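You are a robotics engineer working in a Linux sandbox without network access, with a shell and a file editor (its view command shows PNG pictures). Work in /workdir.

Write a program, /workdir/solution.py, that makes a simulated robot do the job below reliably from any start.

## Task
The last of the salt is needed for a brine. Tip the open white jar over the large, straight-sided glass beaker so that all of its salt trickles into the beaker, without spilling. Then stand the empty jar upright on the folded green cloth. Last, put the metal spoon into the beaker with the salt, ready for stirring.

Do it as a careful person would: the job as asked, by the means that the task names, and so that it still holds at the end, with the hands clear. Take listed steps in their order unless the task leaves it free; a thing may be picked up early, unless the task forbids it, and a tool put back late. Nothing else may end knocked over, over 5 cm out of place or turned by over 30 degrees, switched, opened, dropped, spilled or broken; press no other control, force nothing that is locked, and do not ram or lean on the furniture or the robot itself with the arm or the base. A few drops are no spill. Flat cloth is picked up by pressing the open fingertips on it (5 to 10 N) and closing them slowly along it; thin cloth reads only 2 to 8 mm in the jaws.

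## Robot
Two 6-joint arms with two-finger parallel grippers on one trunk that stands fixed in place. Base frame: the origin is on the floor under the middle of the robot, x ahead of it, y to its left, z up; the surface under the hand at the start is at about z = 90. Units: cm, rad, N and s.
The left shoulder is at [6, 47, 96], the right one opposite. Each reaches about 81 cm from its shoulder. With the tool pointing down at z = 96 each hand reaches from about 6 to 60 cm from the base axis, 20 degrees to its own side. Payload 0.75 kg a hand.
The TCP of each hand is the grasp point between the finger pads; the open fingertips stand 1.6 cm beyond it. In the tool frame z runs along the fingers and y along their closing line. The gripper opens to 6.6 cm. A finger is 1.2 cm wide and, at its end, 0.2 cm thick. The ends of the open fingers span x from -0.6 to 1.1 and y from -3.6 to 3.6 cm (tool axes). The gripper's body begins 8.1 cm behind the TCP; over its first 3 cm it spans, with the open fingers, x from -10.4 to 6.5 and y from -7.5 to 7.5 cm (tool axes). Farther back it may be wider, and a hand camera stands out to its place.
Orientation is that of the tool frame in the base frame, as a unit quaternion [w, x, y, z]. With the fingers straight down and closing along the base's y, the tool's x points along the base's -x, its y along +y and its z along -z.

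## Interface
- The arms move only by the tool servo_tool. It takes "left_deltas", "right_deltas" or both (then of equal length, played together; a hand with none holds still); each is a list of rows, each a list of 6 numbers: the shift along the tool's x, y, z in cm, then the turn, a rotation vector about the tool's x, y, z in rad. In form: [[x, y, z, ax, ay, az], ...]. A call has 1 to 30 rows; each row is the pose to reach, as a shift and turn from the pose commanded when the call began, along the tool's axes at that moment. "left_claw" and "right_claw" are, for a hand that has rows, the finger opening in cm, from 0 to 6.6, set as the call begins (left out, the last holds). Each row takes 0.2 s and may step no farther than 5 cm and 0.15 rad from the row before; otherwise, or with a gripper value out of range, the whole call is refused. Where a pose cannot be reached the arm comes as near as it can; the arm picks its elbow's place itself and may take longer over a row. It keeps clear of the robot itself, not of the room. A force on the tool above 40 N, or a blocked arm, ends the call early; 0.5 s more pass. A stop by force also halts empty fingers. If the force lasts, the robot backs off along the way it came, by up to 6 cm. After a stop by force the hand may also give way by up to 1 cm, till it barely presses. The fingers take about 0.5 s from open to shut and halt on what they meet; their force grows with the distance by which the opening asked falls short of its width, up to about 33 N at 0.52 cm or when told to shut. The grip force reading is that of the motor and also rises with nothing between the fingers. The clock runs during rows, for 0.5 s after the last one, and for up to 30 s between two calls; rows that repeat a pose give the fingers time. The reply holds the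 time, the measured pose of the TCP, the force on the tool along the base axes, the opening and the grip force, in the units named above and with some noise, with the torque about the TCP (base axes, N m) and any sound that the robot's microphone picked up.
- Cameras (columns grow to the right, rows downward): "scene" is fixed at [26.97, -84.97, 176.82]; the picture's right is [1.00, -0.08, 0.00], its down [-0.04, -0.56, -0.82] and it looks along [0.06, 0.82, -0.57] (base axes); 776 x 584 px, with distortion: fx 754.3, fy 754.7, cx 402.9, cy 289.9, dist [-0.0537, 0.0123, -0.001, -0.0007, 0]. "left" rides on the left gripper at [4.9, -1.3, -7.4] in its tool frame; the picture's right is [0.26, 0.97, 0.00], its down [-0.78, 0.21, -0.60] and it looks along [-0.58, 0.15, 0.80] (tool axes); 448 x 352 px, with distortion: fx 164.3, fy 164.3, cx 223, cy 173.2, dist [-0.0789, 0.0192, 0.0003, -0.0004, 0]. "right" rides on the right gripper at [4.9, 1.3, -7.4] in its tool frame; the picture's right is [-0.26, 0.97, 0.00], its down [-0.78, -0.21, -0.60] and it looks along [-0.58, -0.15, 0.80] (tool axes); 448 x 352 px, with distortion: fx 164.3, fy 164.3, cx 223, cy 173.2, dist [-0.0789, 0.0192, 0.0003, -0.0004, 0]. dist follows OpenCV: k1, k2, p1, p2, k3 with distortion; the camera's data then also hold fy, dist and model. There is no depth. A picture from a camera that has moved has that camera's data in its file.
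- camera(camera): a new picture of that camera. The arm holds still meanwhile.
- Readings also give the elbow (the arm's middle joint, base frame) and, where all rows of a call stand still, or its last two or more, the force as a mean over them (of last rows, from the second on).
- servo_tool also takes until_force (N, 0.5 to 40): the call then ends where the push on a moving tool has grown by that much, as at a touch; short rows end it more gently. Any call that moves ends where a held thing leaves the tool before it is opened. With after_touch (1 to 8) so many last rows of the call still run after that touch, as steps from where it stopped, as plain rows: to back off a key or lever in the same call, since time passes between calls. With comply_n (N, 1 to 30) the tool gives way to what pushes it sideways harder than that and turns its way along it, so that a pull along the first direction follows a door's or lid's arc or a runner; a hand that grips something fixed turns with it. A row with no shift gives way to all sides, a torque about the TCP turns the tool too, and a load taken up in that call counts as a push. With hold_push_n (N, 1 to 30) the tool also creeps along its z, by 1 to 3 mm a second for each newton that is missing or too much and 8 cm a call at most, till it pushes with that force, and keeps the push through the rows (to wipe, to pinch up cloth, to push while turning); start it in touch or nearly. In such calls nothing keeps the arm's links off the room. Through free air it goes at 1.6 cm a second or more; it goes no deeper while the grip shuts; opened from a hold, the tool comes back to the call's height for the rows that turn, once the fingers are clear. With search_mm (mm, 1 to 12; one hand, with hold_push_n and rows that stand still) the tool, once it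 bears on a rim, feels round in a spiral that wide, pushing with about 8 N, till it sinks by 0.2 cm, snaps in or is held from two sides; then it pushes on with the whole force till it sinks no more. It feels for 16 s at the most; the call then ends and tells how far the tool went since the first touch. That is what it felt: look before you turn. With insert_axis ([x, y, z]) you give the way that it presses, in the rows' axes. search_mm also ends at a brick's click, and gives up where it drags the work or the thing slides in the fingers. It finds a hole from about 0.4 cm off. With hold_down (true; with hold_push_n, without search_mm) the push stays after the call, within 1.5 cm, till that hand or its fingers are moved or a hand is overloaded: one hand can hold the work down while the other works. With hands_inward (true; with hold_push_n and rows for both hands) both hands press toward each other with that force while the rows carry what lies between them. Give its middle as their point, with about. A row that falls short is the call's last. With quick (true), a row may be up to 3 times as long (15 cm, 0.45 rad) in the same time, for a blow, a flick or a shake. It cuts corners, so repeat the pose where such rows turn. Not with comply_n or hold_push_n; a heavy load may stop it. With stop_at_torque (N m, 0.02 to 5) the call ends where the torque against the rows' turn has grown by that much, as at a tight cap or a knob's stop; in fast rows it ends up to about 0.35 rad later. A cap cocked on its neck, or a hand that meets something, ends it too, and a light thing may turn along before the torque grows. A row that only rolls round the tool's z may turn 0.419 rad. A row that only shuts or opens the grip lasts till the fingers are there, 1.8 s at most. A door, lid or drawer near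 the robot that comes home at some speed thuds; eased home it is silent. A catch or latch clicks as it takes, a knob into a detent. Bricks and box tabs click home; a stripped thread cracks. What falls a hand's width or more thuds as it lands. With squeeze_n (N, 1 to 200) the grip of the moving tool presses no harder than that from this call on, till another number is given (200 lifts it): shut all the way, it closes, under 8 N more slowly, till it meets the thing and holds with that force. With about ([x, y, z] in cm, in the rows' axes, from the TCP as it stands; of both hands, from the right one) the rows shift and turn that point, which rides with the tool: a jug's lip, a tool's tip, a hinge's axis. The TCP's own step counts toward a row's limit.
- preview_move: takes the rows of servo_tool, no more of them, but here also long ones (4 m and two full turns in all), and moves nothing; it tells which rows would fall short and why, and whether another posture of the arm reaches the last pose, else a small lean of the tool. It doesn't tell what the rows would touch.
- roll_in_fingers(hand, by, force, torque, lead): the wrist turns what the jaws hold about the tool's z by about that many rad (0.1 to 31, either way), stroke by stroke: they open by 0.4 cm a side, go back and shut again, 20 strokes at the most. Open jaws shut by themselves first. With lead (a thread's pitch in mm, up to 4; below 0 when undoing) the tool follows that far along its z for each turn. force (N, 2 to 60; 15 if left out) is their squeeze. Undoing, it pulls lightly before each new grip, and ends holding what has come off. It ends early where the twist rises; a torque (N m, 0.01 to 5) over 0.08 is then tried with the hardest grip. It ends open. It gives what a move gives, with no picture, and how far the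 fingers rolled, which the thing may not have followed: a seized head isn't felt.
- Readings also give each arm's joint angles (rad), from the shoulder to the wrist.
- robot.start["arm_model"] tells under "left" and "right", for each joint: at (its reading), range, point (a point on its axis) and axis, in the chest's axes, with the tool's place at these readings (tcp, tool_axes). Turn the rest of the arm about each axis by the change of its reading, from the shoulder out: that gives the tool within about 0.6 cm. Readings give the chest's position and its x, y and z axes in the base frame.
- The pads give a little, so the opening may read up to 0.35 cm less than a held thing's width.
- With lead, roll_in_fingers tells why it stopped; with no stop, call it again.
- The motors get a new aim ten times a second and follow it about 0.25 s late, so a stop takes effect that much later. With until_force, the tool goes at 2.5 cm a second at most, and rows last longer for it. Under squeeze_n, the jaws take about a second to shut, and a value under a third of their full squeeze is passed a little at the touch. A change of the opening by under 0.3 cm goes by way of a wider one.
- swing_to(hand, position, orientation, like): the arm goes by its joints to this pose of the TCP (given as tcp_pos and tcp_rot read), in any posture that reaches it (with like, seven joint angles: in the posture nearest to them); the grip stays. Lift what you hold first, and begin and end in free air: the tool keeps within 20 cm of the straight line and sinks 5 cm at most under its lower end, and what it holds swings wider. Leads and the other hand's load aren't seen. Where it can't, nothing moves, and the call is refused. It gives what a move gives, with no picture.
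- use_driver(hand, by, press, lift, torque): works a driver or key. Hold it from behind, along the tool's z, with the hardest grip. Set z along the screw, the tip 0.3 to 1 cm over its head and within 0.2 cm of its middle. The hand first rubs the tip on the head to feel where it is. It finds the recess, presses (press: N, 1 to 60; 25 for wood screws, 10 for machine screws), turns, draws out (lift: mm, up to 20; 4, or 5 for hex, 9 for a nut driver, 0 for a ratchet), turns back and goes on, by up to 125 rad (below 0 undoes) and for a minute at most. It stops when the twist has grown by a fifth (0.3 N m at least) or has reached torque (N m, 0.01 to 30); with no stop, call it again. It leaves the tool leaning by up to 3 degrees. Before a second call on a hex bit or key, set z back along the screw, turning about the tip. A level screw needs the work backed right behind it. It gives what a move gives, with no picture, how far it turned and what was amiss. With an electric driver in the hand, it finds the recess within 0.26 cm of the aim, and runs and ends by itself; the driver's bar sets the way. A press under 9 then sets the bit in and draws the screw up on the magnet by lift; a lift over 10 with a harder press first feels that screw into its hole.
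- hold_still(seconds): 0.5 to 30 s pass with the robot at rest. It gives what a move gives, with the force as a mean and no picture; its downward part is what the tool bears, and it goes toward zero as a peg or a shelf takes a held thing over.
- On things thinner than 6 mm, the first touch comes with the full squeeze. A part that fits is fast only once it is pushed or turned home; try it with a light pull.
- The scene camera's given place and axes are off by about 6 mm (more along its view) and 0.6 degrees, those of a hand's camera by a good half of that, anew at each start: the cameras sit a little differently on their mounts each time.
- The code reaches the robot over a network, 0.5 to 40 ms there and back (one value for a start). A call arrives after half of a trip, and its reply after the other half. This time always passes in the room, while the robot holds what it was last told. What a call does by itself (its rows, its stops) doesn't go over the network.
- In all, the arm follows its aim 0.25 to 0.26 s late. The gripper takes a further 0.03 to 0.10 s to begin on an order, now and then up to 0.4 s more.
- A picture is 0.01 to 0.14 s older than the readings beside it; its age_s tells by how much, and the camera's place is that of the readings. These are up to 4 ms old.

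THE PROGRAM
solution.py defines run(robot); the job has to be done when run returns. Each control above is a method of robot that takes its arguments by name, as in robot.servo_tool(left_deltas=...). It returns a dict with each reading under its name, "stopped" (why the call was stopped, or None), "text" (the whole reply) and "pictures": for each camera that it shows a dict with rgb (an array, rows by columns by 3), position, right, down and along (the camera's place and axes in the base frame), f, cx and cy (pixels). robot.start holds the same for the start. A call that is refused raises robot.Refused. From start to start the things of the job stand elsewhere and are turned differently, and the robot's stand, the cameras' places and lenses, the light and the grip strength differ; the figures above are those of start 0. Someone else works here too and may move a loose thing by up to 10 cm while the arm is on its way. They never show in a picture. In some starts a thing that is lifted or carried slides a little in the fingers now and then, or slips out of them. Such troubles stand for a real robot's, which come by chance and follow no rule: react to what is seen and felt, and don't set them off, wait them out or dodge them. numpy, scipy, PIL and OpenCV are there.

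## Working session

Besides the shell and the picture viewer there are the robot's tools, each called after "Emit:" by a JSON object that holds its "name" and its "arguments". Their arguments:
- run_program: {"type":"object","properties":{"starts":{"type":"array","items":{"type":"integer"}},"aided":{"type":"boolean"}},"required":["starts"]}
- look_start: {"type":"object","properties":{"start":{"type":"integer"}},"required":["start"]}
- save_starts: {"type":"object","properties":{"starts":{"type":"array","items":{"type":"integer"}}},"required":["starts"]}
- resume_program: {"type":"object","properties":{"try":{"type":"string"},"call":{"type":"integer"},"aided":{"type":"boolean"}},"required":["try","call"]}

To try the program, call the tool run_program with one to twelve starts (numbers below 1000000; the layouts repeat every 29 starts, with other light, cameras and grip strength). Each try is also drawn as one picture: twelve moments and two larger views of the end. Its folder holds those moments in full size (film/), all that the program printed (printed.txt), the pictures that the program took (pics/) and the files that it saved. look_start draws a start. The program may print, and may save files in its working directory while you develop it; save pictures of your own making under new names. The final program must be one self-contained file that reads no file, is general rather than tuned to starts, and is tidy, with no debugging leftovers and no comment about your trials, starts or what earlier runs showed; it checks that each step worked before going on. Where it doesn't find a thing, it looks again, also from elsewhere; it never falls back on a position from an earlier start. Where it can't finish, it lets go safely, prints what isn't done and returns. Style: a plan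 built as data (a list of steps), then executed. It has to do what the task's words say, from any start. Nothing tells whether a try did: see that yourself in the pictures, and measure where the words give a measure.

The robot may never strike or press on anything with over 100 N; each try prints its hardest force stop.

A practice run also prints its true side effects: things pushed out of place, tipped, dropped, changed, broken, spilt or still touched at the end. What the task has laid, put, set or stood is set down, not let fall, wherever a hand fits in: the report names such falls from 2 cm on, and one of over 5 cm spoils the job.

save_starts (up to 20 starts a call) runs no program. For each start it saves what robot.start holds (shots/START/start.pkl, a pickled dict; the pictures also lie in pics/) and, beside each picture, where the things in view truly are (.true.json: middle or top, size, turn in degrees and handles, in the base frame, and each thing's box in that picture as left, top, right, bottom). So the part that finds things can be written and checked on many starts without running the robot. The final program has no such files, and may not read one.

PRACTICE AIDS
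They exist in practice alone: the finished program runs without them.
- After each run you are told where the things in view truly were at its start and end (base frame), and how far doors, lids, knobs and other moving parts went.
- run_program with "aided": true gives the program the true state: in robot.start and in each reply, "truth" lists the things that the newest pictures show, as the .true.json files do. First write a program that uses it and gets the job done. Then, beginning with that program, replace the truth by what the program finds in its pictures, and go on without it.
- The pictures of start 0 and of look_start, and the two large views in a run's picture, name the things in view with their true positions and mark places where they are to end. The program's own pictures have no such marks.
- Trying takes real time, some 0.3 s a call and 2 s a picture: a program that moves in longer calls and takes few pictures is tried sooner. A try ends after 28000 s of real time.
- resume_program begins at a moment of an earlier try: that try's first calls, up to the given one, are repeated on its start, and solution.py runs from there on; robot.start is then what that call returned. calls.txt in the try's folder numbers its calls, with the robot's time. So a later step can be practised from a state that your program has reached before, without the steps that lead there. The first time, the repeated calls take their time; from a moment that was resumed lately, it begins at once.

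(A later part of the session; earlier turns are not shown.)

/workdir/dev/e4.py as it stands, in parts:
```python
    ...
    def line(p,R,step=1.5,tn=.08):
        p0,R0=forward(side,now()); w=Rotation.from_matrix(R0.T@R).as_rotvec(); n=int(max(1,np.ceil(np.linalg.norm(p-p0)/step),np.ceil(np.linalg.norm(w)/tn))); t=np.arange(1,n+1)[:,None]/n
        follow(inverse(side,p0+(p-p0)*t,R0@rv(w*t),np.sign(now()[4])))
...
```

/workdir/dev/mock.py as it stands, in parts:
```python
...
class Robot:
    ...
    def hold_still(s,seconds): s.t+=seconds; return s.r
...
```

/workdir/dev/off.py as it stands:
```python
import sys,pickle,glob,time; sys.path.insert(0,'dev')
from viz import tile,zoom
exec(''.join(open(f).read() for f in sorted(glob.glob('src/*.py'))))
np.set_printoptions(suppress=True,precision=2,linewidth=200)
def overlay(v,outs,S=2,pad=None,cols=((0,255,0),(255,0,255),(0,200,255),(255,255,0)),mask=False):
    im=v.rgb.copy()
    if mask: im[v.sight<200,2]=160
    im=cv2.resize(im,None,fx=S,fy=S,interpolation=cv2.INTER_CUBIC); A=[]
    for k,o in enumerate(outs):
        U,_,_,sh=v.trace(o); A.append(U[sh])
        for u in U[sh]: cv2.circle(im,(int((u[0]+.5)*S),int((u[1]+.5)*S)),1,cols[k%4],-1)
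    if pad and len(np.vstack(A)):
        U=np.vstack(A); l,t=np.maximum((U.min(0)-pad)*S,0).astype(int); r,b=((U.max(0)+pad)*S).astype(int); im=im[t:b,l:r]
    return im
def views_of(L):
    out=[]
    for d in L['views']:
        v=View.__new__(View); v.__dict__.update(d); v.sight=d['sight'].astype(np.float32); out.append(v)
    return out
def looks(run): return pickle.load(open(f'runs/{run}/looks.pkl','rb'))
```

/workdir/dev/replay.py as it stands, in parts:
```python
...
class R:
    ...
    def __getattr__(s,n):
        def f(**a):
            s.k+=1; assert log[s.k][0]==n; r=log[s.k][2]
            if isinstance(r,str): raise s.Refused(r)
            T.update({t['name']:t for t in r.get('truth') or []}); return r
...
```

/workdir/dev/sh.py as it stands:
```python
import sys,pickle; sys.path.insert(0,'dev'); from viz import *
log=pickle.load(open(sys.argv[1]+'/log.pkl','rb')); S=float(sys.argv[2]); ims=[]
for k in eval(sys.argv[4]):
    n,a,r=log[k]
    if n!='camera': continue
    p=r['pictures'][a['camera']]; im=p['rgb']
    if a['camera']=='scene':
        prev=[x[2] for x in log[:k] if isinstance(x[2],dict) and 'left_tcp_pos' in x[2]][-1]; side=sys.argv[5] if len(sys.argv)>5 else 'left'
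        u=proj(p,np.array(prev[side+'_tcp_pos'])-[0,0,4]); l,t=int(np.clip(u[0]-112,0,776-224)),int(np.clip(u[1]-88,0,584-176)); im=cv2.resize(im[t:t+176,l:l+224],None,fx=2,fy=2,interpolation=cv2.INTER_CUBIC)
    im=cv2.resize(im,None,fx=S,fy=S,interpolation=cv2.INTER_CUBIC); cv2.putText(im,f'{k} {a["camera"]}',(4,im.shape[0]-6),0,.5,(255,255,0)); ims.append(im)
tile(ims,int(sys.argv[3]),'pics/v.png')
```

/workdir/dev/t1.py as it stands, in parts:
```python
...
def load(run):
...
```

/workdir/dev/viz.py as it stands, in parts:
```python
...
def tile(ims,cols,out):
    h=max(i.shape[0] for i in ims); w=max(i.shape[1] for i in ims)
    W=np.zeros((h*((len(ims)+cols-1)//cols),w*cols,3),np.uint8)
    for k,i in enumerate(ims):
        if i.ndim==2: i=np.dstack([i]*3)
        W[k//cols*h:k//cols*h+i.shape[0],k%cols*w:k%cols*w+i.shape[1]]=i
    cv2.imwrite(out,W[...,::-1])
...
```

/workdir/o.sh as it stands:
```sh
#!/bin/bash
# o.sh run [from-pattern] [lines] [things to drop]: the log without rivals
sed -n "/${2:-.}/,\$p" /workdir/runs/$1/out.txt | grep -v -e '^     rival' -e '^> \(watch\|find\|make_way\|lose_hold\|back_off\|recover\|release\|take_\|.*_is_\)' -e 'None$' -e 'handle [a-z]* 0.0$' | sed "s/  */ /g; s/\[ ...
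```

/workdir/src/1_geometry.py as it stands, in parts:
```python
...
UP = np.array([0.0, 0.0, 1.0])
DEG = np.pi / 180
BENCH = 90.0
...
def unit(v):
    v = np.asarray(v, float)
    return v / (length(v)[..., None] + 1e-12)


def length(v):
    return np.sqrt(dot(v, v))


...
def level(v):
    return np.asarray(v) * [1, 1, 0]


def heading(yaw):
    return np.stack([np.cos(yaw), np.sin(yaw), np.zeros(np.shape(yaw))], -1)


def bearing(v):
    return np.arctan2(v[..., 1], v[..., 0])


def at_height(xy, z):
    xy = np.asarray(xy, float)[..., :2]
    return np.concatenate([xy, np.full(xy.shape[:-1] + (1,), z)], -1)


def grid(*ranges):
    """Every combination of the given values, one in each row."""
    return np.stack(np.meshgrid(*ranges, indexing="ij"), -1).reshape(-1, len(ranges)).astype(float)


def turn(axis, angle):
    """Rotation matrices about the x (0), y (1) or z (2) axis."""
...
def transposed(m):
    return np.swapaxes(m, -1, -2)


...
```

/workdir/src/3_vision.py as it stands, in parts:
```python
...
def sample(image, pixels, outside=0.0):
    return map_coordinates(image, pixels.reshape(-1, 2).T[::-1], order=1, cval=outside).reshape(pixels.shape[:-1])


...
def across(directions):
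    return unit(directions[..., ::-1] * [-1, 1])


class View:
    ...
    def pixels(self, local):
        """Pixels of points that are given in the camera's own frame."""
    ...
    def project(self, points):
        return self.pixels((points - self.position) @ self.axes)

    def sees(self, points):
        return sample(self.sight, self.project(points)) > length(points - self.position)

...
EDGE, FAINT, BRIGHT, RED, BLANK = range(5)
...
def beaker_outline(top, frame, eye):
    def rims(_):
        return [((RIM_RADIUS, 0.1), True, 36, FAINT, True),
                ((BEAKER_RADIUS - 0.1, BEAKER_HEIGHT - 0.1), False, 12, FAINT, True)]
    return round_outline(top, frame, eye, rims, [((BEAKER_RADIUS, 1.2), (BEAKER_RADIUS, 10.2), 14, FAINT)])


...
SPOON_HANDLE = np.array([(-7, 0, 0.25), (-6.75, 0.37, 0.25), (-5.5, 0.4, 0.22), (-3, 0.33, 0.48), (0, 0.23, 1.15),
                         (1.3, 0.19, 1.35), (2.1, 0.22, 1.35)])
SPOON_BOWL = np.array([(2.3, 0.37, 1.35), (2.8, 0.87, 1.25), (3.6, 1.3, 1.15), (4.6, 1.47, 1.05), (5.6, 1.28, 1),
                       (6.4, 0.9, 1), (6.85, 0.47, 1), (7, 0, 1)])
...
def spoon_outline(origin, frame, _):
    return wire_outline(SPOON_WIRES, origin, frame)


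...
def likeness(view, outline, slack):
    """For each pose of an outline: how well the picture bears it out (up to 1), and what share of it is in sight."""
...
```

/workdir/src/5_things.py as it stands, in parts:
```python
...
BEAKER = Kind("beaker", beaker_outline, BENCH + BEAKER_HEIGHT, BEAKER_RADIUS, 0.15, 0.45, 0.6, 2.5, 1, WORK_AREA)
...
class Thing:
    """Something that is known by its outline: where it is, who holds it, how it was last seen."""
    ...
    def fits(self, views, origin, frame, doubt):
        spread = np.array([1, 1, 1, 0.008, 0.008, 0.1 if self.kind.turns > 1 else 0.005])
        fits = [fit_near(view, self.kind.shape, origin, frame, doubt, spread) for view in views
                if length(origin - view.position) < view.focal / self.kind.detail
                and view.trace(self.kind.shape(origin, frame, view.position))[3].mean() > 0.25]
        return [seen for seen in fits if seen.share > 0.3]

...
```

```bash
cd /workdir && ./o.sh 014_start34 . 22 | grep look; python3 dev/replay.py runs/014_start34; python3 - <<'EOF'
exec(open('dev/off.py').read())
Ls=looks('014_start34'); ims=[]
for L in Ls:
    if L['k'] in (40,):
        T=at_height(L['truth']['large beaker']['centre'],BEAKER.height)
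        for v in views_of(L):
            th=Thing(BEAKER); f=th.fits([v],L['things']['beaker'][0],np.eye(3),.8); print(v.camera,length(T-v.position),[(x.quality,x.share) for x in f])
            u=v.project(T-5*UP); r=int(12*v.focal/length(T-v.position)); im=v.rgb.copy(); m=im.copy(); m[v.sight<200,2]=160
            for I in (im,overlay(v,[beaker_outline(L['things']['beaker'][0],np.eye(3),v.position)],1,mask=True)):
                ims.append(cv2.resize(cv2.getRectSubPix(I,(2*r,2*r),tuple(map(float,u))),(330,330),interpolation=cv2.INTER_CUBIC))
tile(ims[::2]+ims[1::2],3,'pics/v.png')
EOF
```

```text
 look #7 srllll 2.3s | J20 [0.7 0. 0.] s1.08 l0.99 l0.87 l1.00 | B22 [0.8 0. 0.] s0.79 
 look #12 lr 0.5s | J20 [0.7 0. 0.] l0.99 | B22 [0.8 -0. 0.] l0.52 r0.56 
 look #19 slr 0.5s | J20 [0.7 -0. 0.] s1.09 r0.86 | B22 [0.8 -0. 0.] s0.80 
 look #21 r 0.1s | J20 [0.7 -0. 0.] r0.99 | B22 [0.8 -0. 0.] 
 look #24 r 0.1s | J20 [0.8 -0. 0.] r0.97 | B22 [0.8 -0. 0.] 
runs/014_start34 38 159 160
scene 109.78963488029147 []
left 40.492081542167064 [(np.float64(0.3346233766861154), np.float64(0.9736842105135041))]
right 14.122665686300952 []
```

View /workdir/pics/v.png

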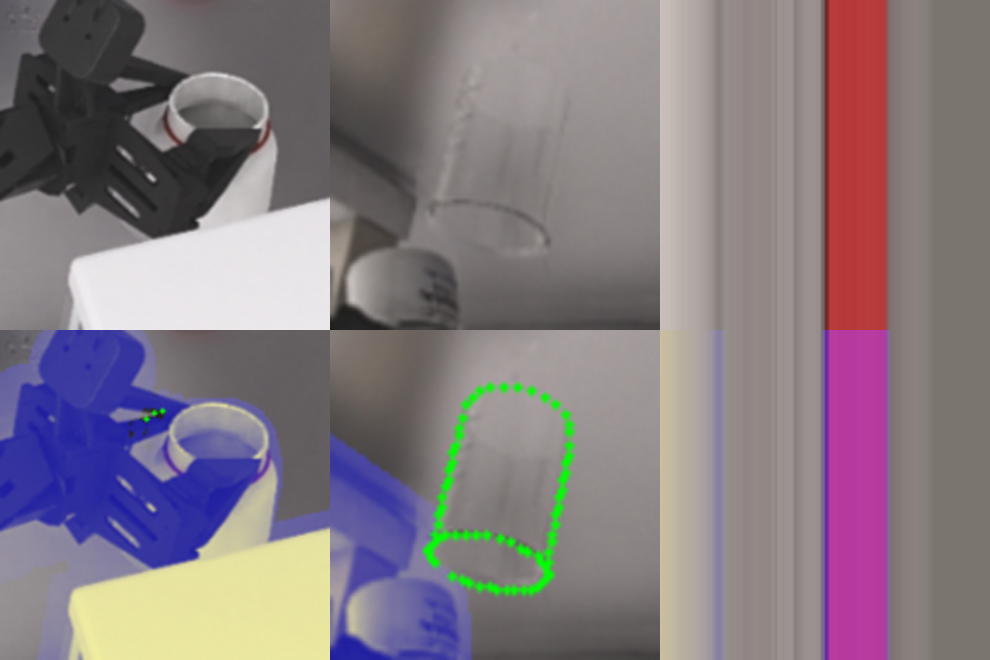

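```bash
cd /workdir && sed -i 's/s.k+=1; assert log\[s.k\]\[0\]==n;/s.k+=1; assert log[s.k][0]==n and s.k<int((sys.argv+[9999])[2]);/' dev/replay.py; export OMP_NUM_THREADS=1; (for r in 31 41 43 46 40 42 30 33 35 38 44; do python3 dev/replay.py runs/014_start$r $([ $r = 40 ] && echo 999 || echo 260); done > /tmp/rep.txt 2>&1 &) ; Q=1 ./o.sh 014_start31 'grip right spoon' 9 JB; echo; ./o.sh 014_start41 'grip right spoon' 24 J; echo;  Q=1 ./o.sh 014_start43 'lay_spoon' 50 JB | grep -B4 -A3 '!!' | head -24
```

```text
> grip right spoon 
 jaws 0 0.84 21.3
 r 153.1 [39.4 -15.9 95.4] q [0.75 0.36 1.42 0. 1.35 -1.56]
 look #105 slr 0.7s | S [-0.9 -0.4 0.] held [-5.38 -0.01 -0.02] [-1. -0. -0.02] w0.84 
> dip_spoon
!! the right arm did not get there: stopped in row 14 (right hand): the held thing left the tool; the commanded pose is now the measured one
 jaws 2.8 2.81 0.1
 r 161.8 [44.7 -8.2 112.6] q [0.97 0.23 1.29 -0.64 1.01 -1.86]
 r 163.9 [41.1 -9.1 117.6] q [1.03 0.15 1.23 -0.63 1.16 -1.9]

> grip right spoon 
 jaws 0 0.8 26.9
 r 234.8 [51.1 -11.4 95.5]
 look #174 slr 0.5s | B22 [0.4 0.2 0.] s0.64 l0.51 | S [0.2 0.3 0.1] held [-5.51 0.01 0.11] [0.96 -0. 0.27] w0.8 
> dip_spoon
 r 243.7 [58.1 -6.7 116.5]
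 look #179 slr 0.5s | B22 [0.4 0.2 0.] s0.61 l0.49 | S [0.4 0.2 0.2] held [-4.88 0.02 0.15] [0.95 -0. 0.3] w0.81 
 r 245.8 [58.3 -6.9 115.7]
 r 247.4 [58.4 -6.8 115.9]
 r 251.5 [59.4 -6.6 104.]
 jaws 2.8 2.83 0.0
 r 255.2 [56.5 -7.3 104.1]
 r 257.3 [52.2 -8.3 106.3]
 jaws 6.6 6.57 0.1
 r 261.8 [48.6 -6.1 107.3]
 look #190 slr 0.6s | B22 [0.4 0.2 0.] s0.64 l0.50 r0.57 | S [2.5 1.3 -6.1] 
 r 264.6 [51.4 -9.9 104.5]
 look #194 slr 0.5s | B22 [0.4 0.2 0.] s0.63 l0.51 r0.65 | S [2.5 1.3 -6.1] 
 r 267.3 [55.3 -10.5 103.5]
 look #198 slr 0.5s | B22 [0.4 0.2 0.] s0.62 l0.50 r0.67 | S [2.5 1.3 -6.1] 
 r 270.4 [52.2 -7. 103.4]
 look #202 slr 0.5s | B22 [0.4 0.2 0.] s0.64 l0.51 r0.65 | S [2.5 1.3 -6.1] 
> pick_up_spoon
 look #205 slr 8.3s | B22 [0.4 0.2 0.] s0.65 l0.51 r0.65 | S [2.5 1.3 -6.1] 

 r 225.2 [35.4 0.2 91.8] q [1.07 0.89 0.65 -0.16 1.68 -2.1]
 r 227.0 [35.4 0.2 91.8] q [1.07 0.88 0.66 -0.16 1.67 -2.09]
 jaws 2.8 2.58 0.2
 r 230.7 [35.2 0.2 94.3] q [1.08 0.94 0.46 -0.17 1.84 -2.11]
!! the right arm can't follow that path
> pick_up_spoon
 look #177 slr 6.6s | S [0.3 -0.2 0.] 
 l 242.5 [45.3 16.3 105.] q [-0.35 0.48 1.16 -0.86 1.61 1.69]
--
 look #198 slr 0.7s | S [-0.2 -0.4 0.] held [-4.8 -0.02 0.39] [0.87 0. 0.49] w0.77 
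> dip_spoon
 r 278.9 [56.3 -4.5 116.3] q [0.87 0.49 0.99 -0.98 0.72 1.05]
 look #203 slr 0.7s | S [-3.1 -0.3 -0.9] held [-4.79 -0.1 0.27] [0.91 0.11 0.4] w0.13 
!! the right arm can't follow that path
 look #206 slr 0.7s | S [-3.1 -0.3 -0.8] held [-4.79 -0.1 0.27] [0.91 0.11 0.4] w0.13 
> dip_spoon
 r 282.4 [55.3 -3.9 115.8] q [0.91 0.48 1.09 -1.27 0.71 1.24]
```

```bash
cd /workdir && ./o.sh 014_start43 'look #206' 24 J | tail -20; echo; ./o.sh 014_start41 'put_jar_aside' 50 BS | grep -B9 -A3 'no longer' ; python3 - <<'EOF'
import pickle,numpy as np
for run,a,b in (('43',194,226),('31',101,110)):
    log=pickle.load(open(f'runs/014_start{run}/log.pkl','rb'))
    for k in range(a,b):
        n,ar,r=log[k]
        if n!='camera': print(k,len(ar.get('right_deltas',[])),r['time_s'],r['right_tcp_pos'],r['right_width'],[(t['centre']) for t in r.get('truth') or [] if t['name']=='sample spoon'])
EOF
python3 dev/sh.py runs/014_start43 0.9 3 '[196,197,198,201,202,203]' right
```

```text
 r 284.6 [55.3 -4. 115.8]
 r 288.7 [56.3 -3.8 104.1]
 jaws 2.8 2.8 0.1
 r 292.3 [53.3 -4.5 104.5]
 r 294.2 [48.9 -5.6 107.1]
 jaws 6.6 6.6 0.1
 r 298.3 [46.9 -5.8 107.6]
 look #220 slr 0.6s | B24 [0.4 -0.2 0.] l0.46 r0.63 | S [-18. -5.5 0.] 
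 r 301.0 [49.4 -8.1 104.6]
 look #224 slr 0.5s | B24 [0.4 -0.2 0.] l0.47 r0.68 | S [-18. -5.5 0.] 
 r 303.6 [49.1 -8.4 107.]
 look #228 slr 0.5s | B24 [0.4 -0.2 0.] l0.47 r0.65 | S [-18. -5.5 0.] 
 leaning_handle right 0.5
 r 306.3 [50.3 -5.3 103.5]
 look #232 slr 0.6s | B24 [0.3 -0.2 0.] l0.47 r0.64 | S [-18. -5.5 0.] 
> pick_up_spoon
 look #235 slr 7.0s | B24 [0.3 -0.2 0.] l0.48 r0.64 | S [-18. -5.5 0.] 
 r 315.9 [48.9 -7.4 104.5]
 look #239 slr 6.7s | B24 [0.4 -0.2 0.] l0.47 r0.68 | S [-18. -5.5 0.] 
 r 324.4 [48.3 -7.7 107.]

 r 108.8 [39.3 -10.4 98.5]
 jaws 6.6 6.61 0.0
 r 112.5 [37.1 -12.4 98.8]
 r 114.5 [33.7 -15.2 101.8]
 look #78 slr 0.6s | J26 [0.2 0.1 0.] l0.96 r1.29 
> pick_up_jar left
 r 119.9 [40.1 -14.5 112.6]
 l 123.7 [37.6 -2. 100.7]
 look #85 slr 0.7s | J28 [0.1 0.2 0.] l0.69 
!! the jar is no longer where it was
 look #88 slr 0.6s | J28 [0. 0.7 0.] l0.68 
> hold_jar left
> pick_up_jar left
194 4 267.0 [30.65, -0.63, 91.42] 0.77 [[36.9, 0.4, 90.7]]
195 9 269.3 [30.68, -0.54, 95.27] 0.77 [[36.9, 0.4, 94.6]]
199 19 274.6 [40.61, 1.41, 113.75] 0.13 [[45.9, 1.3, 109.5]]
200 19 278.9 [56.29, -4.69, 116.03] 0.13 [[61.3, -3.6, 111.6]]
207 6 282.4 [55.31, -4.11, 115.41] 0.13 [[60.9, -3.4, 111.6]]
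211 5 284.6 [55.36, -4.23, 115.42] 0.13 [[60.9, -3.5, 111.6]]
212 18 288.7 [56.37, -4.2, 103.63] 0.15 [[63.0, -3.0, 101.4]]
213 4 290.2 [56.34, -4.18, 103.62] 2.8 [[76.8, 2.6, 90.7]]
214 8 292.3 [53.34, -4.82, 104.14] 2.8 [[76.8, 2.6, 90.7]]
215 7 294.2 [48.89, -5.87, 106.8] 2.8 [[76.8, 2.6, 90.7]]
216 4 295.8 [48.88, -5.86, 106.87] 6.6 [[76.8, 2.6, 90.7]]
217 10 298.3 [46.76, -5.92, 107.33] 6.6 [[76.8, 2.6, 90.7]]
221 8 301.0 [49.32, -8.31, 104.35] 6.6 [[76.8, 2.6, 90.7]]
225 7 303.6 [48.94, -8.48, 106.81] 6.6 [[76.8, 2.6, 90.7]]
101 4 150.8 [39.77, -15.02, 91.76] 0.84 [[36.8, -11.9, 90.7]]
102 9 153.1 [39.82, -15.02, 95.71] 0.84 [[36.9, -11.8, 94.6]]
106 29 157.4 [47.17, -6.76, 111.25] 0.0 [[50.8, -9.0, 90.7]]
107 4 159.0 [47.15, -6.87, 111.1] 2.81 [[50.8, -9.0, 90.7]]
108 0 159.7 [47.16, -6.86, 111.12] 2.81 [[50.8, -9.0, 90.7]]
109 8 161.8 [44.76, -7.47, 112.98] 2.81 [[50.8, -9.0, 90.7]]
```

View /workdir/pics/v.png

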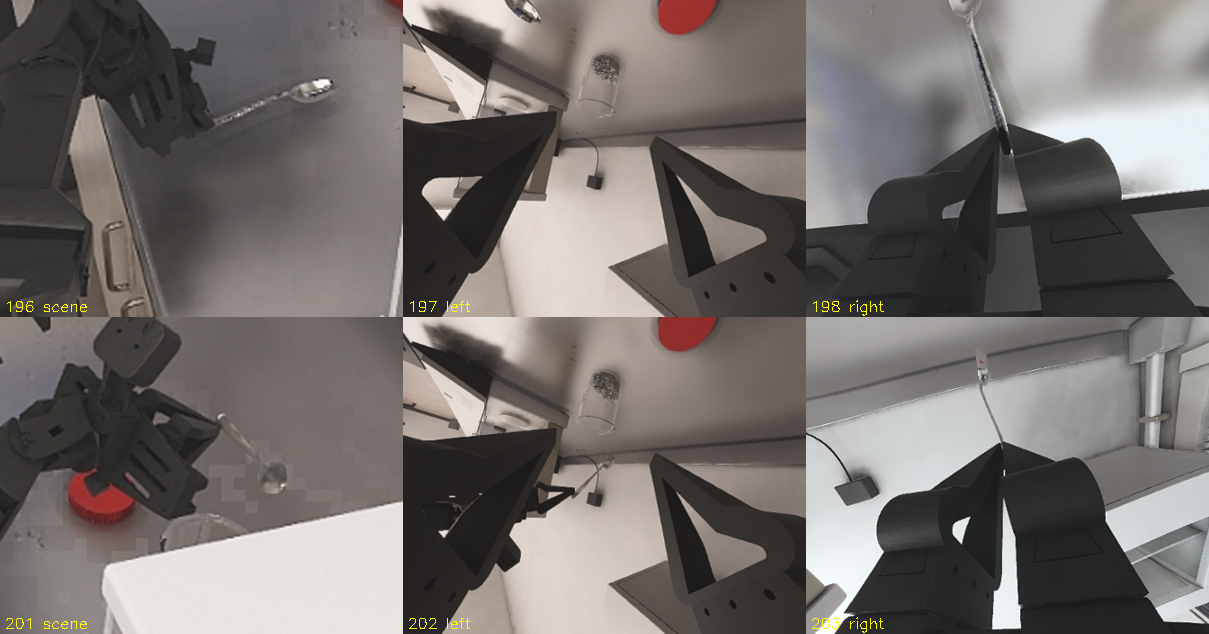

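```bash
cd /workdir && cat > dev/redo.py <<'EOF'
import pickle,numpy as np
CASES={'014_start43':(193,200),'014_start31':(100,106),'013_start16':(166,173)}
SQ=8
def run(robot):
    for name,(a,b) in CASES.items():
        log=pickle.load(open(f'/workdir/runs/{name}/log.pkl','rb'))
        if np.abs(np.subtract(log[a][2]['right_tcp_pos'],robot.start['right_tcp_pos'])).max()<1: break
    sp=lambda r:[t['centre'] for t in r.get('truth') or [] if t['name']=='sample spoon']
    for k in range(a+1,b+1):
        n,ar,_=log[k]
        if n=='camera': continue
        if ar.get('right_claw')==0: ar=dict(ar,squeeze_n=SQ,right_deltas=[[0]*6]*7)
        r=getattr(robot,n)(**ar); print(k,r['right_width'],r['right_finger_force'],sp(r),r['stopped'])
    for _ in range(3):
        r=robot.hold_still(seconds=10); print(r['right_width'],sp(r),end=' ')
EOF
cp dev/redo.py solution.py
```

```text
(no output)
```

Emit:
{"name": "resume_program", "arguments": {"try": "014_start43", "call": 193, "aided": true}}

```text
start 43: the program ran to its end; ended at 310 s after 7 calls; force stops 0; side effects: none; picture: runs/015_start43/film.png
truly, at the start (base frame, cm): salt jar middle [32.7, 17.7, 94.1], turned -146.0 degrees; large beaker middle [59.1, -3.6, 95.6], turned -157.0 degrees; folded cleaning cloth middle [43.9, 41.6, 91.0], turned 158.0 degrees; sample spoon middle [32.8, -1.7, 90.7], turned -165.0 degrees; analytical balance door middle [38.2, -35.2, 111.8], turned to 0.0 degrees (shut 0.0, open 100.0); analytical balance tare key middle [29.0, -40.0, 95.6], slid to -0.0 (shut 0.0, open 0.2); plastic beaker middle [39.0, -73.0, 95.6], turned 100.0 degrees; analytical balance middle [43.8, -35.0, 109.2], turned 0.0 degrees; analytical balance weighing pan middle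 [47.0, -35.0, 97.0], slid to -0.0 (shut 0.0, open 0.1); standards drawer middle [41.5, 38.3, 74.7], slid to 0.0 (shut 0.0, open 38.0)
truly, at the end (base frame, cm): salt jar middle [44.0, 41.4, 96.2], turned -16.0 degrees; large beaker middle [59.1, -3.6, 95.6], turned -158.0 degrees; folded cleaning cloth middle [43.9, 41.6, 91.0], turned 158.0 degrees; sample spoon middle [36.8, 0.5, 90.7], turned 4.0 degrees; lid middle [57.3, 15.0, 90.7], turned 0.0 degrees; analytical balance middle [43.8, -35.0, 109.2], turned 0.0 degrees; analytical balance door middle [38.2, -35.2, 111.8], turned to 0.0 degrees (shut 0.0, open 100.0); analytical balance weighing pan middle [47.0, -35.0, 97.0], slid to -0.0 (shut 0.0, open 0.1); standards drawer middle [41.5, 38.3, 74.7], slid to 0.0 (shut 0.0, open 38.0); archive drawer middle [41.5, -21.5, 74.7], slid to 0.0 (shut 0.0, open 38.0)
truly, parts that move: analytical balance door turns from 0 (shut) to 100 (open) degrees: 0 at the start, 0 to 0 on the way, 0 at the end; analytical balance tare key slides from 0 (shut) to 2 (open) mm: -0 at the start, -0 to -0 on the way, -0 at the end; analytical balance weighing pan slides from 0 (shut) to 1 (open) mm: -0 at the start, -0 to -0 on the way, -0 at the end; standards drawer slides from 0 (shut) to 380 (open) mm: 0 at the start, 0 to 0 on the way, 0 at the end; archive drawer slides from 0 (shut) to 380 (open) mm: 0 at the start, 0 to 0 on the way, 0 at the end
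194 0.79 13.5 [[36.8, 0.2, 90.7]] None
195 0.0 14.5 [[36.8, 0.5, 90.7]] stopped in row 5 (right hand): the held thing left the tool; the commanded pose is now the measured one
199 0.0 14.0 [[36.8, 0.5, 90.7]] None
200 0.0 14.4 [[36.8, 0.5, 90.7]] None
0.0 [[36.8, 0.5, 90.7]] 0.0 [[36.8, 0.5, 90.7]] 0.0 [[36.8, 0.5, 90.7]]
```

```bash
cd /workdir && cat /tmp/rep.txt | tr '\n' ';'; cat > dev/t8.py <<'EOF'
exec(open('dev/off.py').read())
HELD=[];IN=[];OUTS=[]
for f in sorted(glob.glob('runs/01[2-9]_*/looks.pkl')):
    run=f.split('/')[1]; n=0; Ls=looks(run); m=0; log=pickle.load(open(f'runs/{run}/log.pkl','rb')); poured=[k for k,x in enumerate(log) if x[0]=='hold_still']; del log
    for L in Ls:
        T=L['truth']
        if 'sample spoon' not in T: continue
        s,b=np.array(T['sample spoon']['centre']),np.array(T['large beaker']['centre'])
        if L['things']['spoon'][2]: HELD.append((run,L))
        elif length(level(s-b))<3.5 and s[2]>95:
            n+=1
            if n<=3: IN.append((run,L))
        elif poured and L['k']>poured[0] and len(L['views'])==3 and min(length(v['position']-b) for v in L['views'])<27:
            m+=1
            if m<=3 or run=='014_start43' and 219<L['k']<233: OUTS.append((run,L))
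pickle.dump(HELD,open('/tmp/held.pkl','wb')); pickle.dump((IN,OUTS),open('/tmp/in.pkl','wb')); print(len(HELD),len(IN),len(OUTS))
ims=[]; seen=set()
for run,L in IN:
    if run in seen or run[-2:] not in('41','46','38','16'): continue
    seen.add(run); T=L['things']['beaker'][0]
    for v in views_of(L):
        u=v.project(T-4*UP); r=int(9.5*v.focal/length(T-4*UP-v.position)); ims.append(cv2.resize(cv2.getRectSubPix(v.rgb,(2*r,2*r),tuple(map(float,u))),(210,210),interpolation=cv2.INTER_CUBIC))
tile(ims,6,'pics/v.png')
EOF
python3 dev/t8.py
```

```text
runs/014_start31 27 132 133;ended AssertionError();runs/014_start41 53 260 602;ended AssertionError();runs/014_start43 54 260 518;runs/014_start46 43 238 239;runs/014_start40 73 358 359;runs/014_start42 29 169 170;runs/014_start30 24 152 153;runs/014_start33 21 115 116;52 18 48
```

View /workdir/pics/v.png

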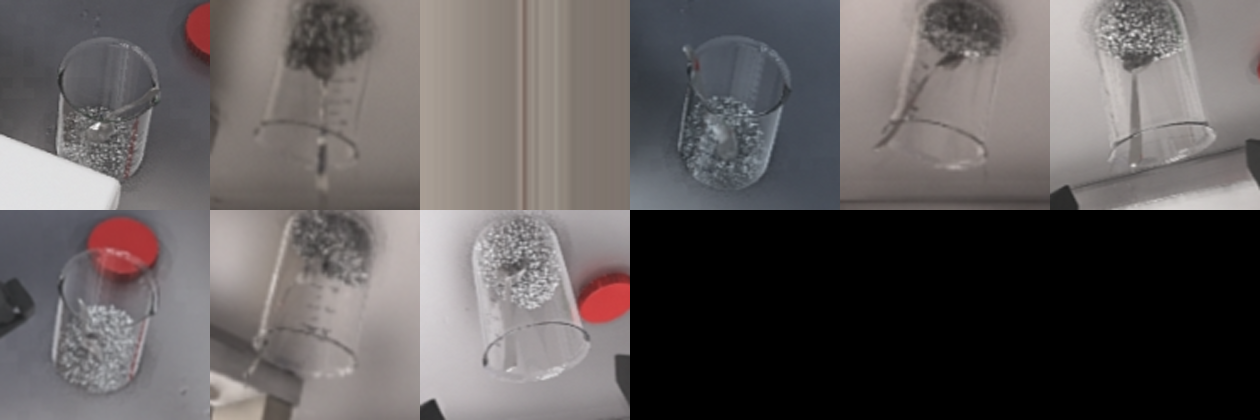

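```bash
cd /workdir && sed -n '/def grain/,/^    def /p' src/3_vision.py | head -14; sed -n '/def grey/,/^$/p' src/3_vision.py; python3 dev/t8.py; cat > dev/t10.py <<'EOF'
exec(open('dev/off.py').read())
IN,OUTS=pickle.load(open('/tmp/in.pkl','rb'))
def poses(rim):
    ch=grid(np.arange(0,360,4)*DEG,np.arange(-60,61,10)*DEG,[1.6,2.4,3.1],[0,np.pi])
    tip=rim-10.5*UP-ch[:,2:3]*heading(ch[:,0]+ch[:,1]); rest=rim+3.8*heading(ch[:,0]); x=unit(tip-rest)
    fr=turn(2,bearing(x))@turn(1,-np.arcsin(x[:,2]))@turn(0,ch[:,3])@turn(1,0.06)
    return tip-fr@SPOON_BOWL[-1],fr
def A(views,rim):
    o,f=poses(rim); S=[];H=[]
    for v in views:
        ol=spoon_outline(o,f,0); ol=ol._replace(shown=ol.shown&(ol.kinds!=BLANK)&(ol.points[...,2]>BENCH+3.5))
        s,h=likeness(v,ol,0.15); S.append(s);H.append(h)
    S,H=np.array(S),np.array(H); t=S.sum(0)/(H.sum(0)+.7); k=t.argmax(); return t[k],o[k]+.7*f[k][:,2]
def B(views,rim,c=.1):
    choice = grid(*[np.arange(-2.1, 2.2, 0.3)] * 2, [-5], np.arange(0, 360, 3) * DEG)
    foot, rest = rim + choice[:, None, :3], rim + 3.7 * heading(choice[:, None, 3])
    bars = foot + np.linspace(0, 1.25, 11)[:, None] * (rest - foot); S=[];H=[]
    for view in views:
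        eye=view.position-rim; pixels = view.project(bars)
        off = 0.65 * view.focal / length(eye) * across(pixels[:, -1:] - pixels[:, :1])
        left, middle, right = (sample(view.grey, pixels + k * off) for k in (-1, 0, 1))
        ridge = np.abs(middle - (left + right) / 2) - np.abs(left - right) / 2
        ray=unit(bars-view.position); to=rim-9.3*UP-view.position
        sh=view.sees(bars)&(length(np.cross(ray,to))>3.9)
        s=(np.clip(ridge / c, 0, 1) * sh).mean(1)
        S.append(maximum_filter(s.reshape(15,15,-1),3).ravel()); H.append(maximum_filter(sh.mean(1).reshape(15,15,-1),3).ravel())
    S,H=np.array(S),np.array(H); t=S.sum(0)/(H.sum(0)+.7); k=t.argmax(); return t[k],bars[k,1]
for name,D in (('in',IN),('out',OUTS)):
    R=[]
    for run,L in D:
        vs=views_of(L); rim=L['things']['beaker'][0]; a=A(vs,rim); b=B(vs,rim); T=L['truth']['sample spoon']['centre']
        R.append((a[0],b[0],B(vs,rim,.2)[0],length(a[1]-T),length(b[1]-T)))
    R=np.array(R)
    if name=='in': print([r[-2:] for r,_ in D]); print(R.T)
    else: print(np.sort(R[:,:3],0)[::-1][:14].T)
EOF
python3 dev/t10.py
```

```text
    def grain(self):
        """The direction across edges as cosine and sine of twice its angle; near zero where there is none."""
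        gy, gx = np.gradient(self.grey)
        xx, yy, xy = (blurred(product, 0.9) for product in (gx * gx, gy * gy, gx * gy))
        energy = xx + yy + 0.008 ** 2 + 2 * np.median(xx + yy)
        return np.dstack([(xx - yy) / energy, 2 * xy / energy])

    def pixels(self, local):
    def grey(self):
        return np.log(self.colours.mean(2))

52 18 48
['t0', 't7', 't8', '10', '16', '16', '16', '20', 't3', '30', '33', '41', '41', '41', '42', '46', '46', '46']
[[0.28 0.47 0.38 0.35 0.23 0.26 0.26 0.43 0.53 0.33 0.4  0.39 0.37 0.38 0.37 0.2  0.28 0.26]
 [0.7  0.78 0.64 0.66 0.54 0.65 0.53 0.7  0.74 0.56 0.73 0.6  0.61 0.56 0.72 0.36 0.42 0.38]
 [0.58 0.74 0.55 0.53 0.38 0.47 0.37 0.68 0.74 0.47 0.63 0.49 0.48 0.45 0.67 0.25 0.32 0.26]
 [0.8  0.72 0.23 0.68 0.2  0.39 0.42 0.66 0.64 0.61 0.32 0.55 0.55 0.69 0.23 0.93 0.86 0.87]
 [0.84 1.2  0.77 0.5  0.98 0.9  0.21 1.3  1.47 2.7  0.61 0.68 0.44 0.6  0.59 2.85 1.14 2.71]]
[[0.39 0.27 0.26 0.26 0.26 0.26 0.24 0.23 0.23 0.22 0.22 0.2  0.19 0.19]
 [0.52 0.51 0.48 0.46 0.45 0.42 0.4  0.39 0.38 0.38 0.38 0.37 0.37 0.37]
 [0.42 0.4  0.38 0.35 0.35 0.27 0.27 0.26 0.25 0.24 0.24 0.24 0.24 0.23]]
```

```bash
cd /workdir && python3 - <<'EOF'
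s=open('dev/t10.py').read(); s=s[:s.index('def A(')]+'''
def maps(v,rim):
    o,f=poses(rim); ol=spoon_outline(o,f,0); P=ol.points
    ray=unit(P-v.position); heap=length(np.cross(ray,rim-9.5*UP-v.position))<3.9
    wall=(np.abs(np.abs(np.cross(unit(level(ray)),level(rim-v.position))[...,2])-3.9)<.45)&(P[...,2]<rim[2])
    base=ol.shown&(ol.kinds!=BLANK)&(P[...,2]>BENCH+3.5)
    a=likeness(v,ol._replace(shown=base),0.15); m=base&~heap&~wall; b=np.array(likeness(v,ol._replace(shown=m),0.15))*m.sum(-1)/base.sum(-1)
    xs=np.linspace(-6.7,2,14); line=np.c_[xs,0*xs,np.interp(xs,*SPOON_HANDLE.T[::2])]; bars=o[:,None]+line@transposed(f); px=v.project(bars)
    off=v.focal/length(v.position-rim)*across(px[:,-1:]-px[:,:1]); sh=v.sees(bars)&(length(np.cross(unit(bars-v.position),rim-9.5*UP-v.position))>3.9); best=0
    for d in(-.2,0,.2):
        l,mid,r=(sample(v.grey,px+(d+k*.65)*off) for k in(-1,0,1)); best=np.maximum(best,(np.clip((np.abs(mid-(l+r)/2)-np.abs(l-r)/2)/.1,0,1)*sh).mean(1))
    return np.array([a,b,(best,sh.mean(1))])
for name,D in (('in',IN),('out',OUTS)):
    R=[]; last=None
    for run,L in D:
        vs=views_of(L); rim=L['things']['beaker'][0]; M=sum(maps(v,rim) for v in vs); t=M[:,0]/(M[:,1]+.7)
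        c=t[1]+t[2]; R.append([t[0].max()-np.median(t[0]),t[1].max(),t[2].max(),c.max(),c.max()-np.median(c)])
    R=np.array(R)
    if name=='in': print([r[-2:] for r,_ in D]); print(R.T)
    else: print(np.sort(R,0)[::-1][:14].T,[(D[k][0],D[k][1]['k']) for k in np.argsort(-R[:,3])[:4]])
'''
open('dev/t10.py','w').write(s)
EOF
time python3 dev/t10.py
```

```text
['t0', 't7', 't8', '10', '16', '16', '16', '20', 't3', '30', '33', '41', '41', '41', '42', '46', '46', '46']
[[0.23 0.42 0.31 0.32 0.2  0.25 0.23 0.35 0.46 0.29 0.41 0.38 0.36 0.36 0.35 0.18 0.29 0.26]
 [0.32 0.5  0.35 0.32 0.2  0.28 0.22 0.53 0.56 0.34 0.43 0.41 0.4  0.38 0.47 0.17 0.26 0.25]
 [0.67 0.75 0.61 0.58 0.53 0.6  0.52 0.72 0.73 0.52 0.65 0.59 0.59 0.55 0.68 0.34 0.34 0.34]
 [0.99 1.25 0.95 0.88 0.67 0.87 0.73 1.24 1.27 0.83 1.08 1.   0.98 0.91 1.14 0.39 0.52 0.47]
 [0.75 1.06 0.73 0.72 0.52 0.7  0.52 1.01 1.05 0.61 0.96 0.84 0.83 0.77 0.87 0.22 0.34 0.28]]
[[0.34 0.26 0.25 0.25 0.24 0.23 0.23 0.23 0.22 0.22 0.22 0.22 0.21 0.21]
 [0.31 0.27 0.27 0.27 0.27 0.25 0.25 0.24 0.23 0.22 0.21 0.21 0.21 0.2 ]
 [0.44 0.43 0.38 0.37 0.37 0.37 0.36 0.36 0.33 0.33 0.32 0.32 0.32 0.32]
 [0.65 0.64 0.62 0.61 0.52 0.51 0.49 0.48 0.47 0.45 0.45 0.44 0.44 0.42]
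 [0.55 0.55 0.54 0.53 0.38 0.37 0.35 0.35 0.35 0.34 0.34 0.34 0.33 0.33]] [('013_start20', 88), ('012_start8', 82), ('014_start40', 188), ('014_start40', 191)]
real	1m37.482s
user	1m21.874s
sys	0m5.709s
```

```bash
cd /workdir && grep -B14 'no arm can take' runs/014_start46/out.txt | grep -e 'rival.*True' -e look | sed 's/  */ /g' | cut -c1-200; sed -n '/def hide_behind(/,/def hide_colours/p;/def sees/,/^$/p' src/3_vision.py; sed -n '/^def beaker_outline/,/^$/p' src/3_vision.py;  ./o.sh 014_start40 '> pour' 200 S | grep -e look -e '!!' -e '^>' | sed 's/held.*w/w/' | sed -n '1,44p' | cut -c1-120
```

```text
 look #221 slr 6.7s | J24 [-0.9 -0.3 -0.1] | B22 [-0.7 -0.5 0. ] s0.70 l0.48 r0.67 | S [ 1.7 1.4 -6.4] | C False L [57. 15.]
 rival spoon [ 33.1 -33.3 92.3] True 0.31 r0.61/1.0
 look #225 slr 5.9s | J24 [-0.8 -0.3 -0.1] | B22 [-0.7 -0.5 0. ] s0.64 l0.45 r0.58 | S32 [-15.9 -34.7 -6.4] r0.61 | C False L [57. 15.]
    def sees(self, points):
        return sample(self.sight, self.project(points)) > length(points - self.position)

    def hide_behind(self, corners, far=None):
        """Note that a convex body with these corners is in the way."""
        pairs = np.array(list(itertools.combinations(corners, 2)))
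        local = (np.linspace(pairs[:, 0], pairs[:, 1], 12).reshape(-1, 3) - self.position) @ self.axes
        local = local[local[:, 2] > 0.38 * length(local)]
        if not len(local):
            return
        hull = cv2.convexHull(self.pixels(local).astype(np.int32))
        mask = cv2.fillConvexPoly(np.zeros(self.sight.shape, np.uint8), hull, 1)
        mask = cv2.dilate(mask, np.ones((7, 7))) > 0
        far = length(corners.mean(0) - self.position) if far is None else far
        self.sight[mask] = np.minimum(self.sight[mask], far)

    def hide_behind_balls(self, middles, radii):
        depth, far = (middles - self.position) @ self.axes[:, 2], length(middles - self.position)
        layer, pixels = self.sight.copy(), self.project(middles)
        for k in np.argsort(-far):
            if depth[k] > max(0.45 * far[k], 8):
                cv2.circle(layer, pixels[k].astype(int), int(self.focal * (radii[k] + 0.6) / depth[k]), far[k], -1)
        self.sight = np.minimum(self.sight, layer)

    def hide_colours(self):
def beaker_outline(top, frame, eye):
    def rims(_):
        return [((RIM_RADIUS, 0.1), True, 36, FAINT, True),
                ((BEAKER_RADIUS - 0.1, BEAKER_HEIGHT - 0.1), False, 12, FAINT, True)]
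    return round_outline(top, frame, eye, rims, [((BEAKER_RADIUS, 1.2), (BEAKER_RADIUS, 10.2), 14, FAINT)])

> pour
!! the right arm did not get there: stopped in row 13 (right hand): the w the measured one
> hold_jar left
 look #41 slr 0.7s | J24 [0. -0.1 0.] l0.98 | B22 [0.3 -0.4 0.] s0.69 l0.56 
> pick_up_jar left
 look #50 slr 0.6s | J24 [0. -0.3 0.] s1.14 l1.08 r1.03 | B22 [0.2 -0.4 0.] s0.71 r0.56 
 look #52 l 0.2s | J24 [-0.1 -0.3 0.] l0.92 | B22 [0.1 -0.4 0.] 
 look #54 l 0.2s | J24 [-0.1 -0.3 0.] l0.91 | B22 [0.1 -0.4 0.] 
 look #58 l 0.3s | J24 [-0.1 -0.3 0.] l1.06 | B22 [-1. 8.3 0.] 
> grip left jar 
 look #63 slr 0.8s | J [-0.2 -0.3 -0.] w6.09 | B22 [-1. 8.3 0.] 
> pour
 look #66 slr 0.7s | J [-0.2 -0.3 -0.] w6.09 | B22 [-1. 8.3 0.] 
 look #70 slr 0.8s | J [-0.2 -0.3 -0.1] w6.09 | B22 [-1. 8.3 0.] 
 look #74 slr 0.8s | J [-0.2 -0.3 0.1] w6.09 | B22 [-1. 8.3 0.] 
 look #78 slr 0.6s | J [-0.2 -0.3 -0.] w6.09 | B22 [-1. 8.2 0.] 
 look #81 slr 1.0s | J [-0.2 -0.3 -0.] w6.09 | B [-1. 8.2 0.] 
 look #85 slr 1.1s | J [-0.2 -0.3 -0.] w6.09 | B [-1. 8.2 0.] 
 look #89 slr 1.2s | J [-0.2 -0.3 -0.] w6.09 | B [-1. 8.2 0.] 
 look #93 slr 1.3s | J [-0.2 -0.3 -0.] w6.09 | B [-1. 8.2 0.] 
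 look #97 slr 1.3s | J [-0.1 -0.3 -0.] w6.09 | B [-1. 8.2 0.] 
 look #101 slr 1.2s | J [-0.1 -0.3 -0.] w6.09 | B [-1. 8.2 0.] 
!! the right arm has no clear way there
!! the beaker is nowhere to be seen
> hold_jar left
 look #104 slr 1.2s | J [-0.1 -0.3 -0.] w6.09 | B [-1. 8.2 0.] 
> pour
 look #107 slr 1.2s | J [-0.1 -0.3 -0.] w6.09 | B [-1. 8.2 0.] 
 look #111 slr 0.9s | J [-0.1 -0.3 -0.] w6.09 | B26 [0.1 -0.6 0.] s0.81 r0.61 
!! the arm has no clear way to tip the jar over the beaker
> hold_jar right
 look #114 slr 0.6s | J [-0.1 -0.3 -0.] w6.09 | B26 [0.1 -0.6 0.] s0.81 r0.61 
> put_jar_aside right
 look #117 slr 4.9s | J [-0.1 -0.3 -0.] w6.09 | B26 [0.1 -0.6 0.] s0.81 r0.61 
 look #121 slr 4.5s | J [-0.1 -0.3 -0.] w6.09 | B26 [0.1 -0.6 0.] 
> set_jar_down 
 look #125 slr 1.4s | J [-0.2 -0.3 -0.] w6.09 | B26 [0.1 -0.6 0.] 
 look #137 slr 0.6s | J30 [0.2 -0.7 0.] l1.07 r0.95 | B26 [0.2 -0.6 0.] 
> pick_up_jar right
 look #146 slr 1.4s | J30 [0.1 -0.5 0.] s1.15 r1.11 | B26 [0.2 -0.7 0.] 
 look #149 r 0.2s | J30 [0.1 -0.5 0.] r0.94 | B26 [0.2 -0.6 0.] 
 look #153 r 0.3s | J30 [0.1 -0.5 0.] r0.99 | B26 [0.2 -0.7 0.] 
> grip right jar 
 look #158 slr 0.7s | J [0.3 -0.4 0.1] w6.13 | B26 [0.2 -0.7 0.] 
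```

```bash
cd /workdir && cat > dev/t11.py <<'EOF'
exec(open('dev/off.py').read())
rng=np.random.default_rng(0); P=[];N=[]; th=Thing(BEAKER)
def rimq(f):
    o=beaker_outline(f.origin,f.frame,f.view.position); m=o.shown&(o.points[:,2]>f.origin[2]-.6); s,h=likeness(f.view,o._replace(shown=m),0.03); return s/max(h,.6)
for f in sorted(glob.glob('runs/01[2-9]_*/looks.pkl')):
    run=f.split('/')[1]; Ls=looks(run)[2:9]
    for L in Ls:
        if len(L['views'])<3: continue
        rim=L['things']['beaker'][0]
        if length(level(rim-L['truth']['large beaker']['centre']))>1.5: continue
        vs=views_of(L)
        for x in th.fits(vs,rim,np.eye(3),.8):
            if x.share>.5: P.append((x.quality,rimq(x),x.share,x.view.camera=='scene',length(x.view.position-rim)))
        for _ in range(4):
            o=rim+rng.uniform(3,10)*heading(rng.uniform(0,7))
            for x in th.fits(vs,o,np.eye(3),.8):
                if x.share>.5 and length(x.origin-rim)>1.5: N.append((x.quality,rimq(x),x.share,x.view.camera=='scene',length(o-rim)))
P,N=np.array(P),np.array(N); print(len(P),len(N))
print(np.percentile(P[:,:2],[0,2,5,10,25,50],axis=0).T); print(np.percentile(N[:,:2],[50,75,90,95,98,99.5,100],axis=0).T)
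print(P[np.argsort(P[:,0])[:10]].T); print(N[np.argsort(-N[:,0])[:10]].T)
EOF
python3 dev/t11.py; sed -n '/^def fit_near/,$p' src/3_vision.py
```

```text
139 516
[[0.3  0.33 0.35 0.4  0.51 0.58]
 [0.12 0.19 0.26 0.3  0.37 0.46]]
[[0.14 0.21 0.29 0.38 0.47 0.53 0.58]
 [0.11 0.21 0.38 0.44 0.47 0.51 0.55]]
[[ 0.3   0.31  0.33  0.33  0.33  0.34  0.34  0.35  0.35  0.35]
 [ 0.12  0.26  0.39  0.43  0.44  0.29  0.43  0.28  0.29  0.18]
 [ 0.75  0.87  0.61  0.97  0.97  1.    1.    1.    1.    0.74]
 [ 0.    0.    0.    0.    0.    0.    0.    0.    0.    0.  ]
 [27.07 41.22 41.03 41.03 41.03 34.12 41.03 34.1  41.01 29.02]]
[[0.58 0.53 0.53 0.53 0.52 0.51 0.49 0.48 0.48 0.48]
 [0.38 0.48 0.45 0.5  0.46 0.49 0.34 0.45 0.44 0.44]
 [0.66 0.78 0.97 1.   1.   0.54 0.64 1.   1.   0.99]
 [0.   0.   0.   0.   0.   1.   0.   0.   0.   0.  ]
 [3.85 9.11 3.1  4.28 5.06 9.49 4.19 3.66 6.53 4.04]]
def fit_near(view, shape, origin, frame, doubt, spread):
    """Fit a shape that may be as much as doubt away from where it is thought to be."""
    steps = np.linspace(-doubt, doubt, 9)
    shifts = grid(steps, steps, steps[::4]) @ view.axes.T
    support, share = likeness(view, shape(origin + shifts, frame, view.position), doubt / 8)
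    return fit(view, shape, origin + shifts[(support - 0.2 * share - 0.02 * length(shifts)).argmax()], frame, spread)
```

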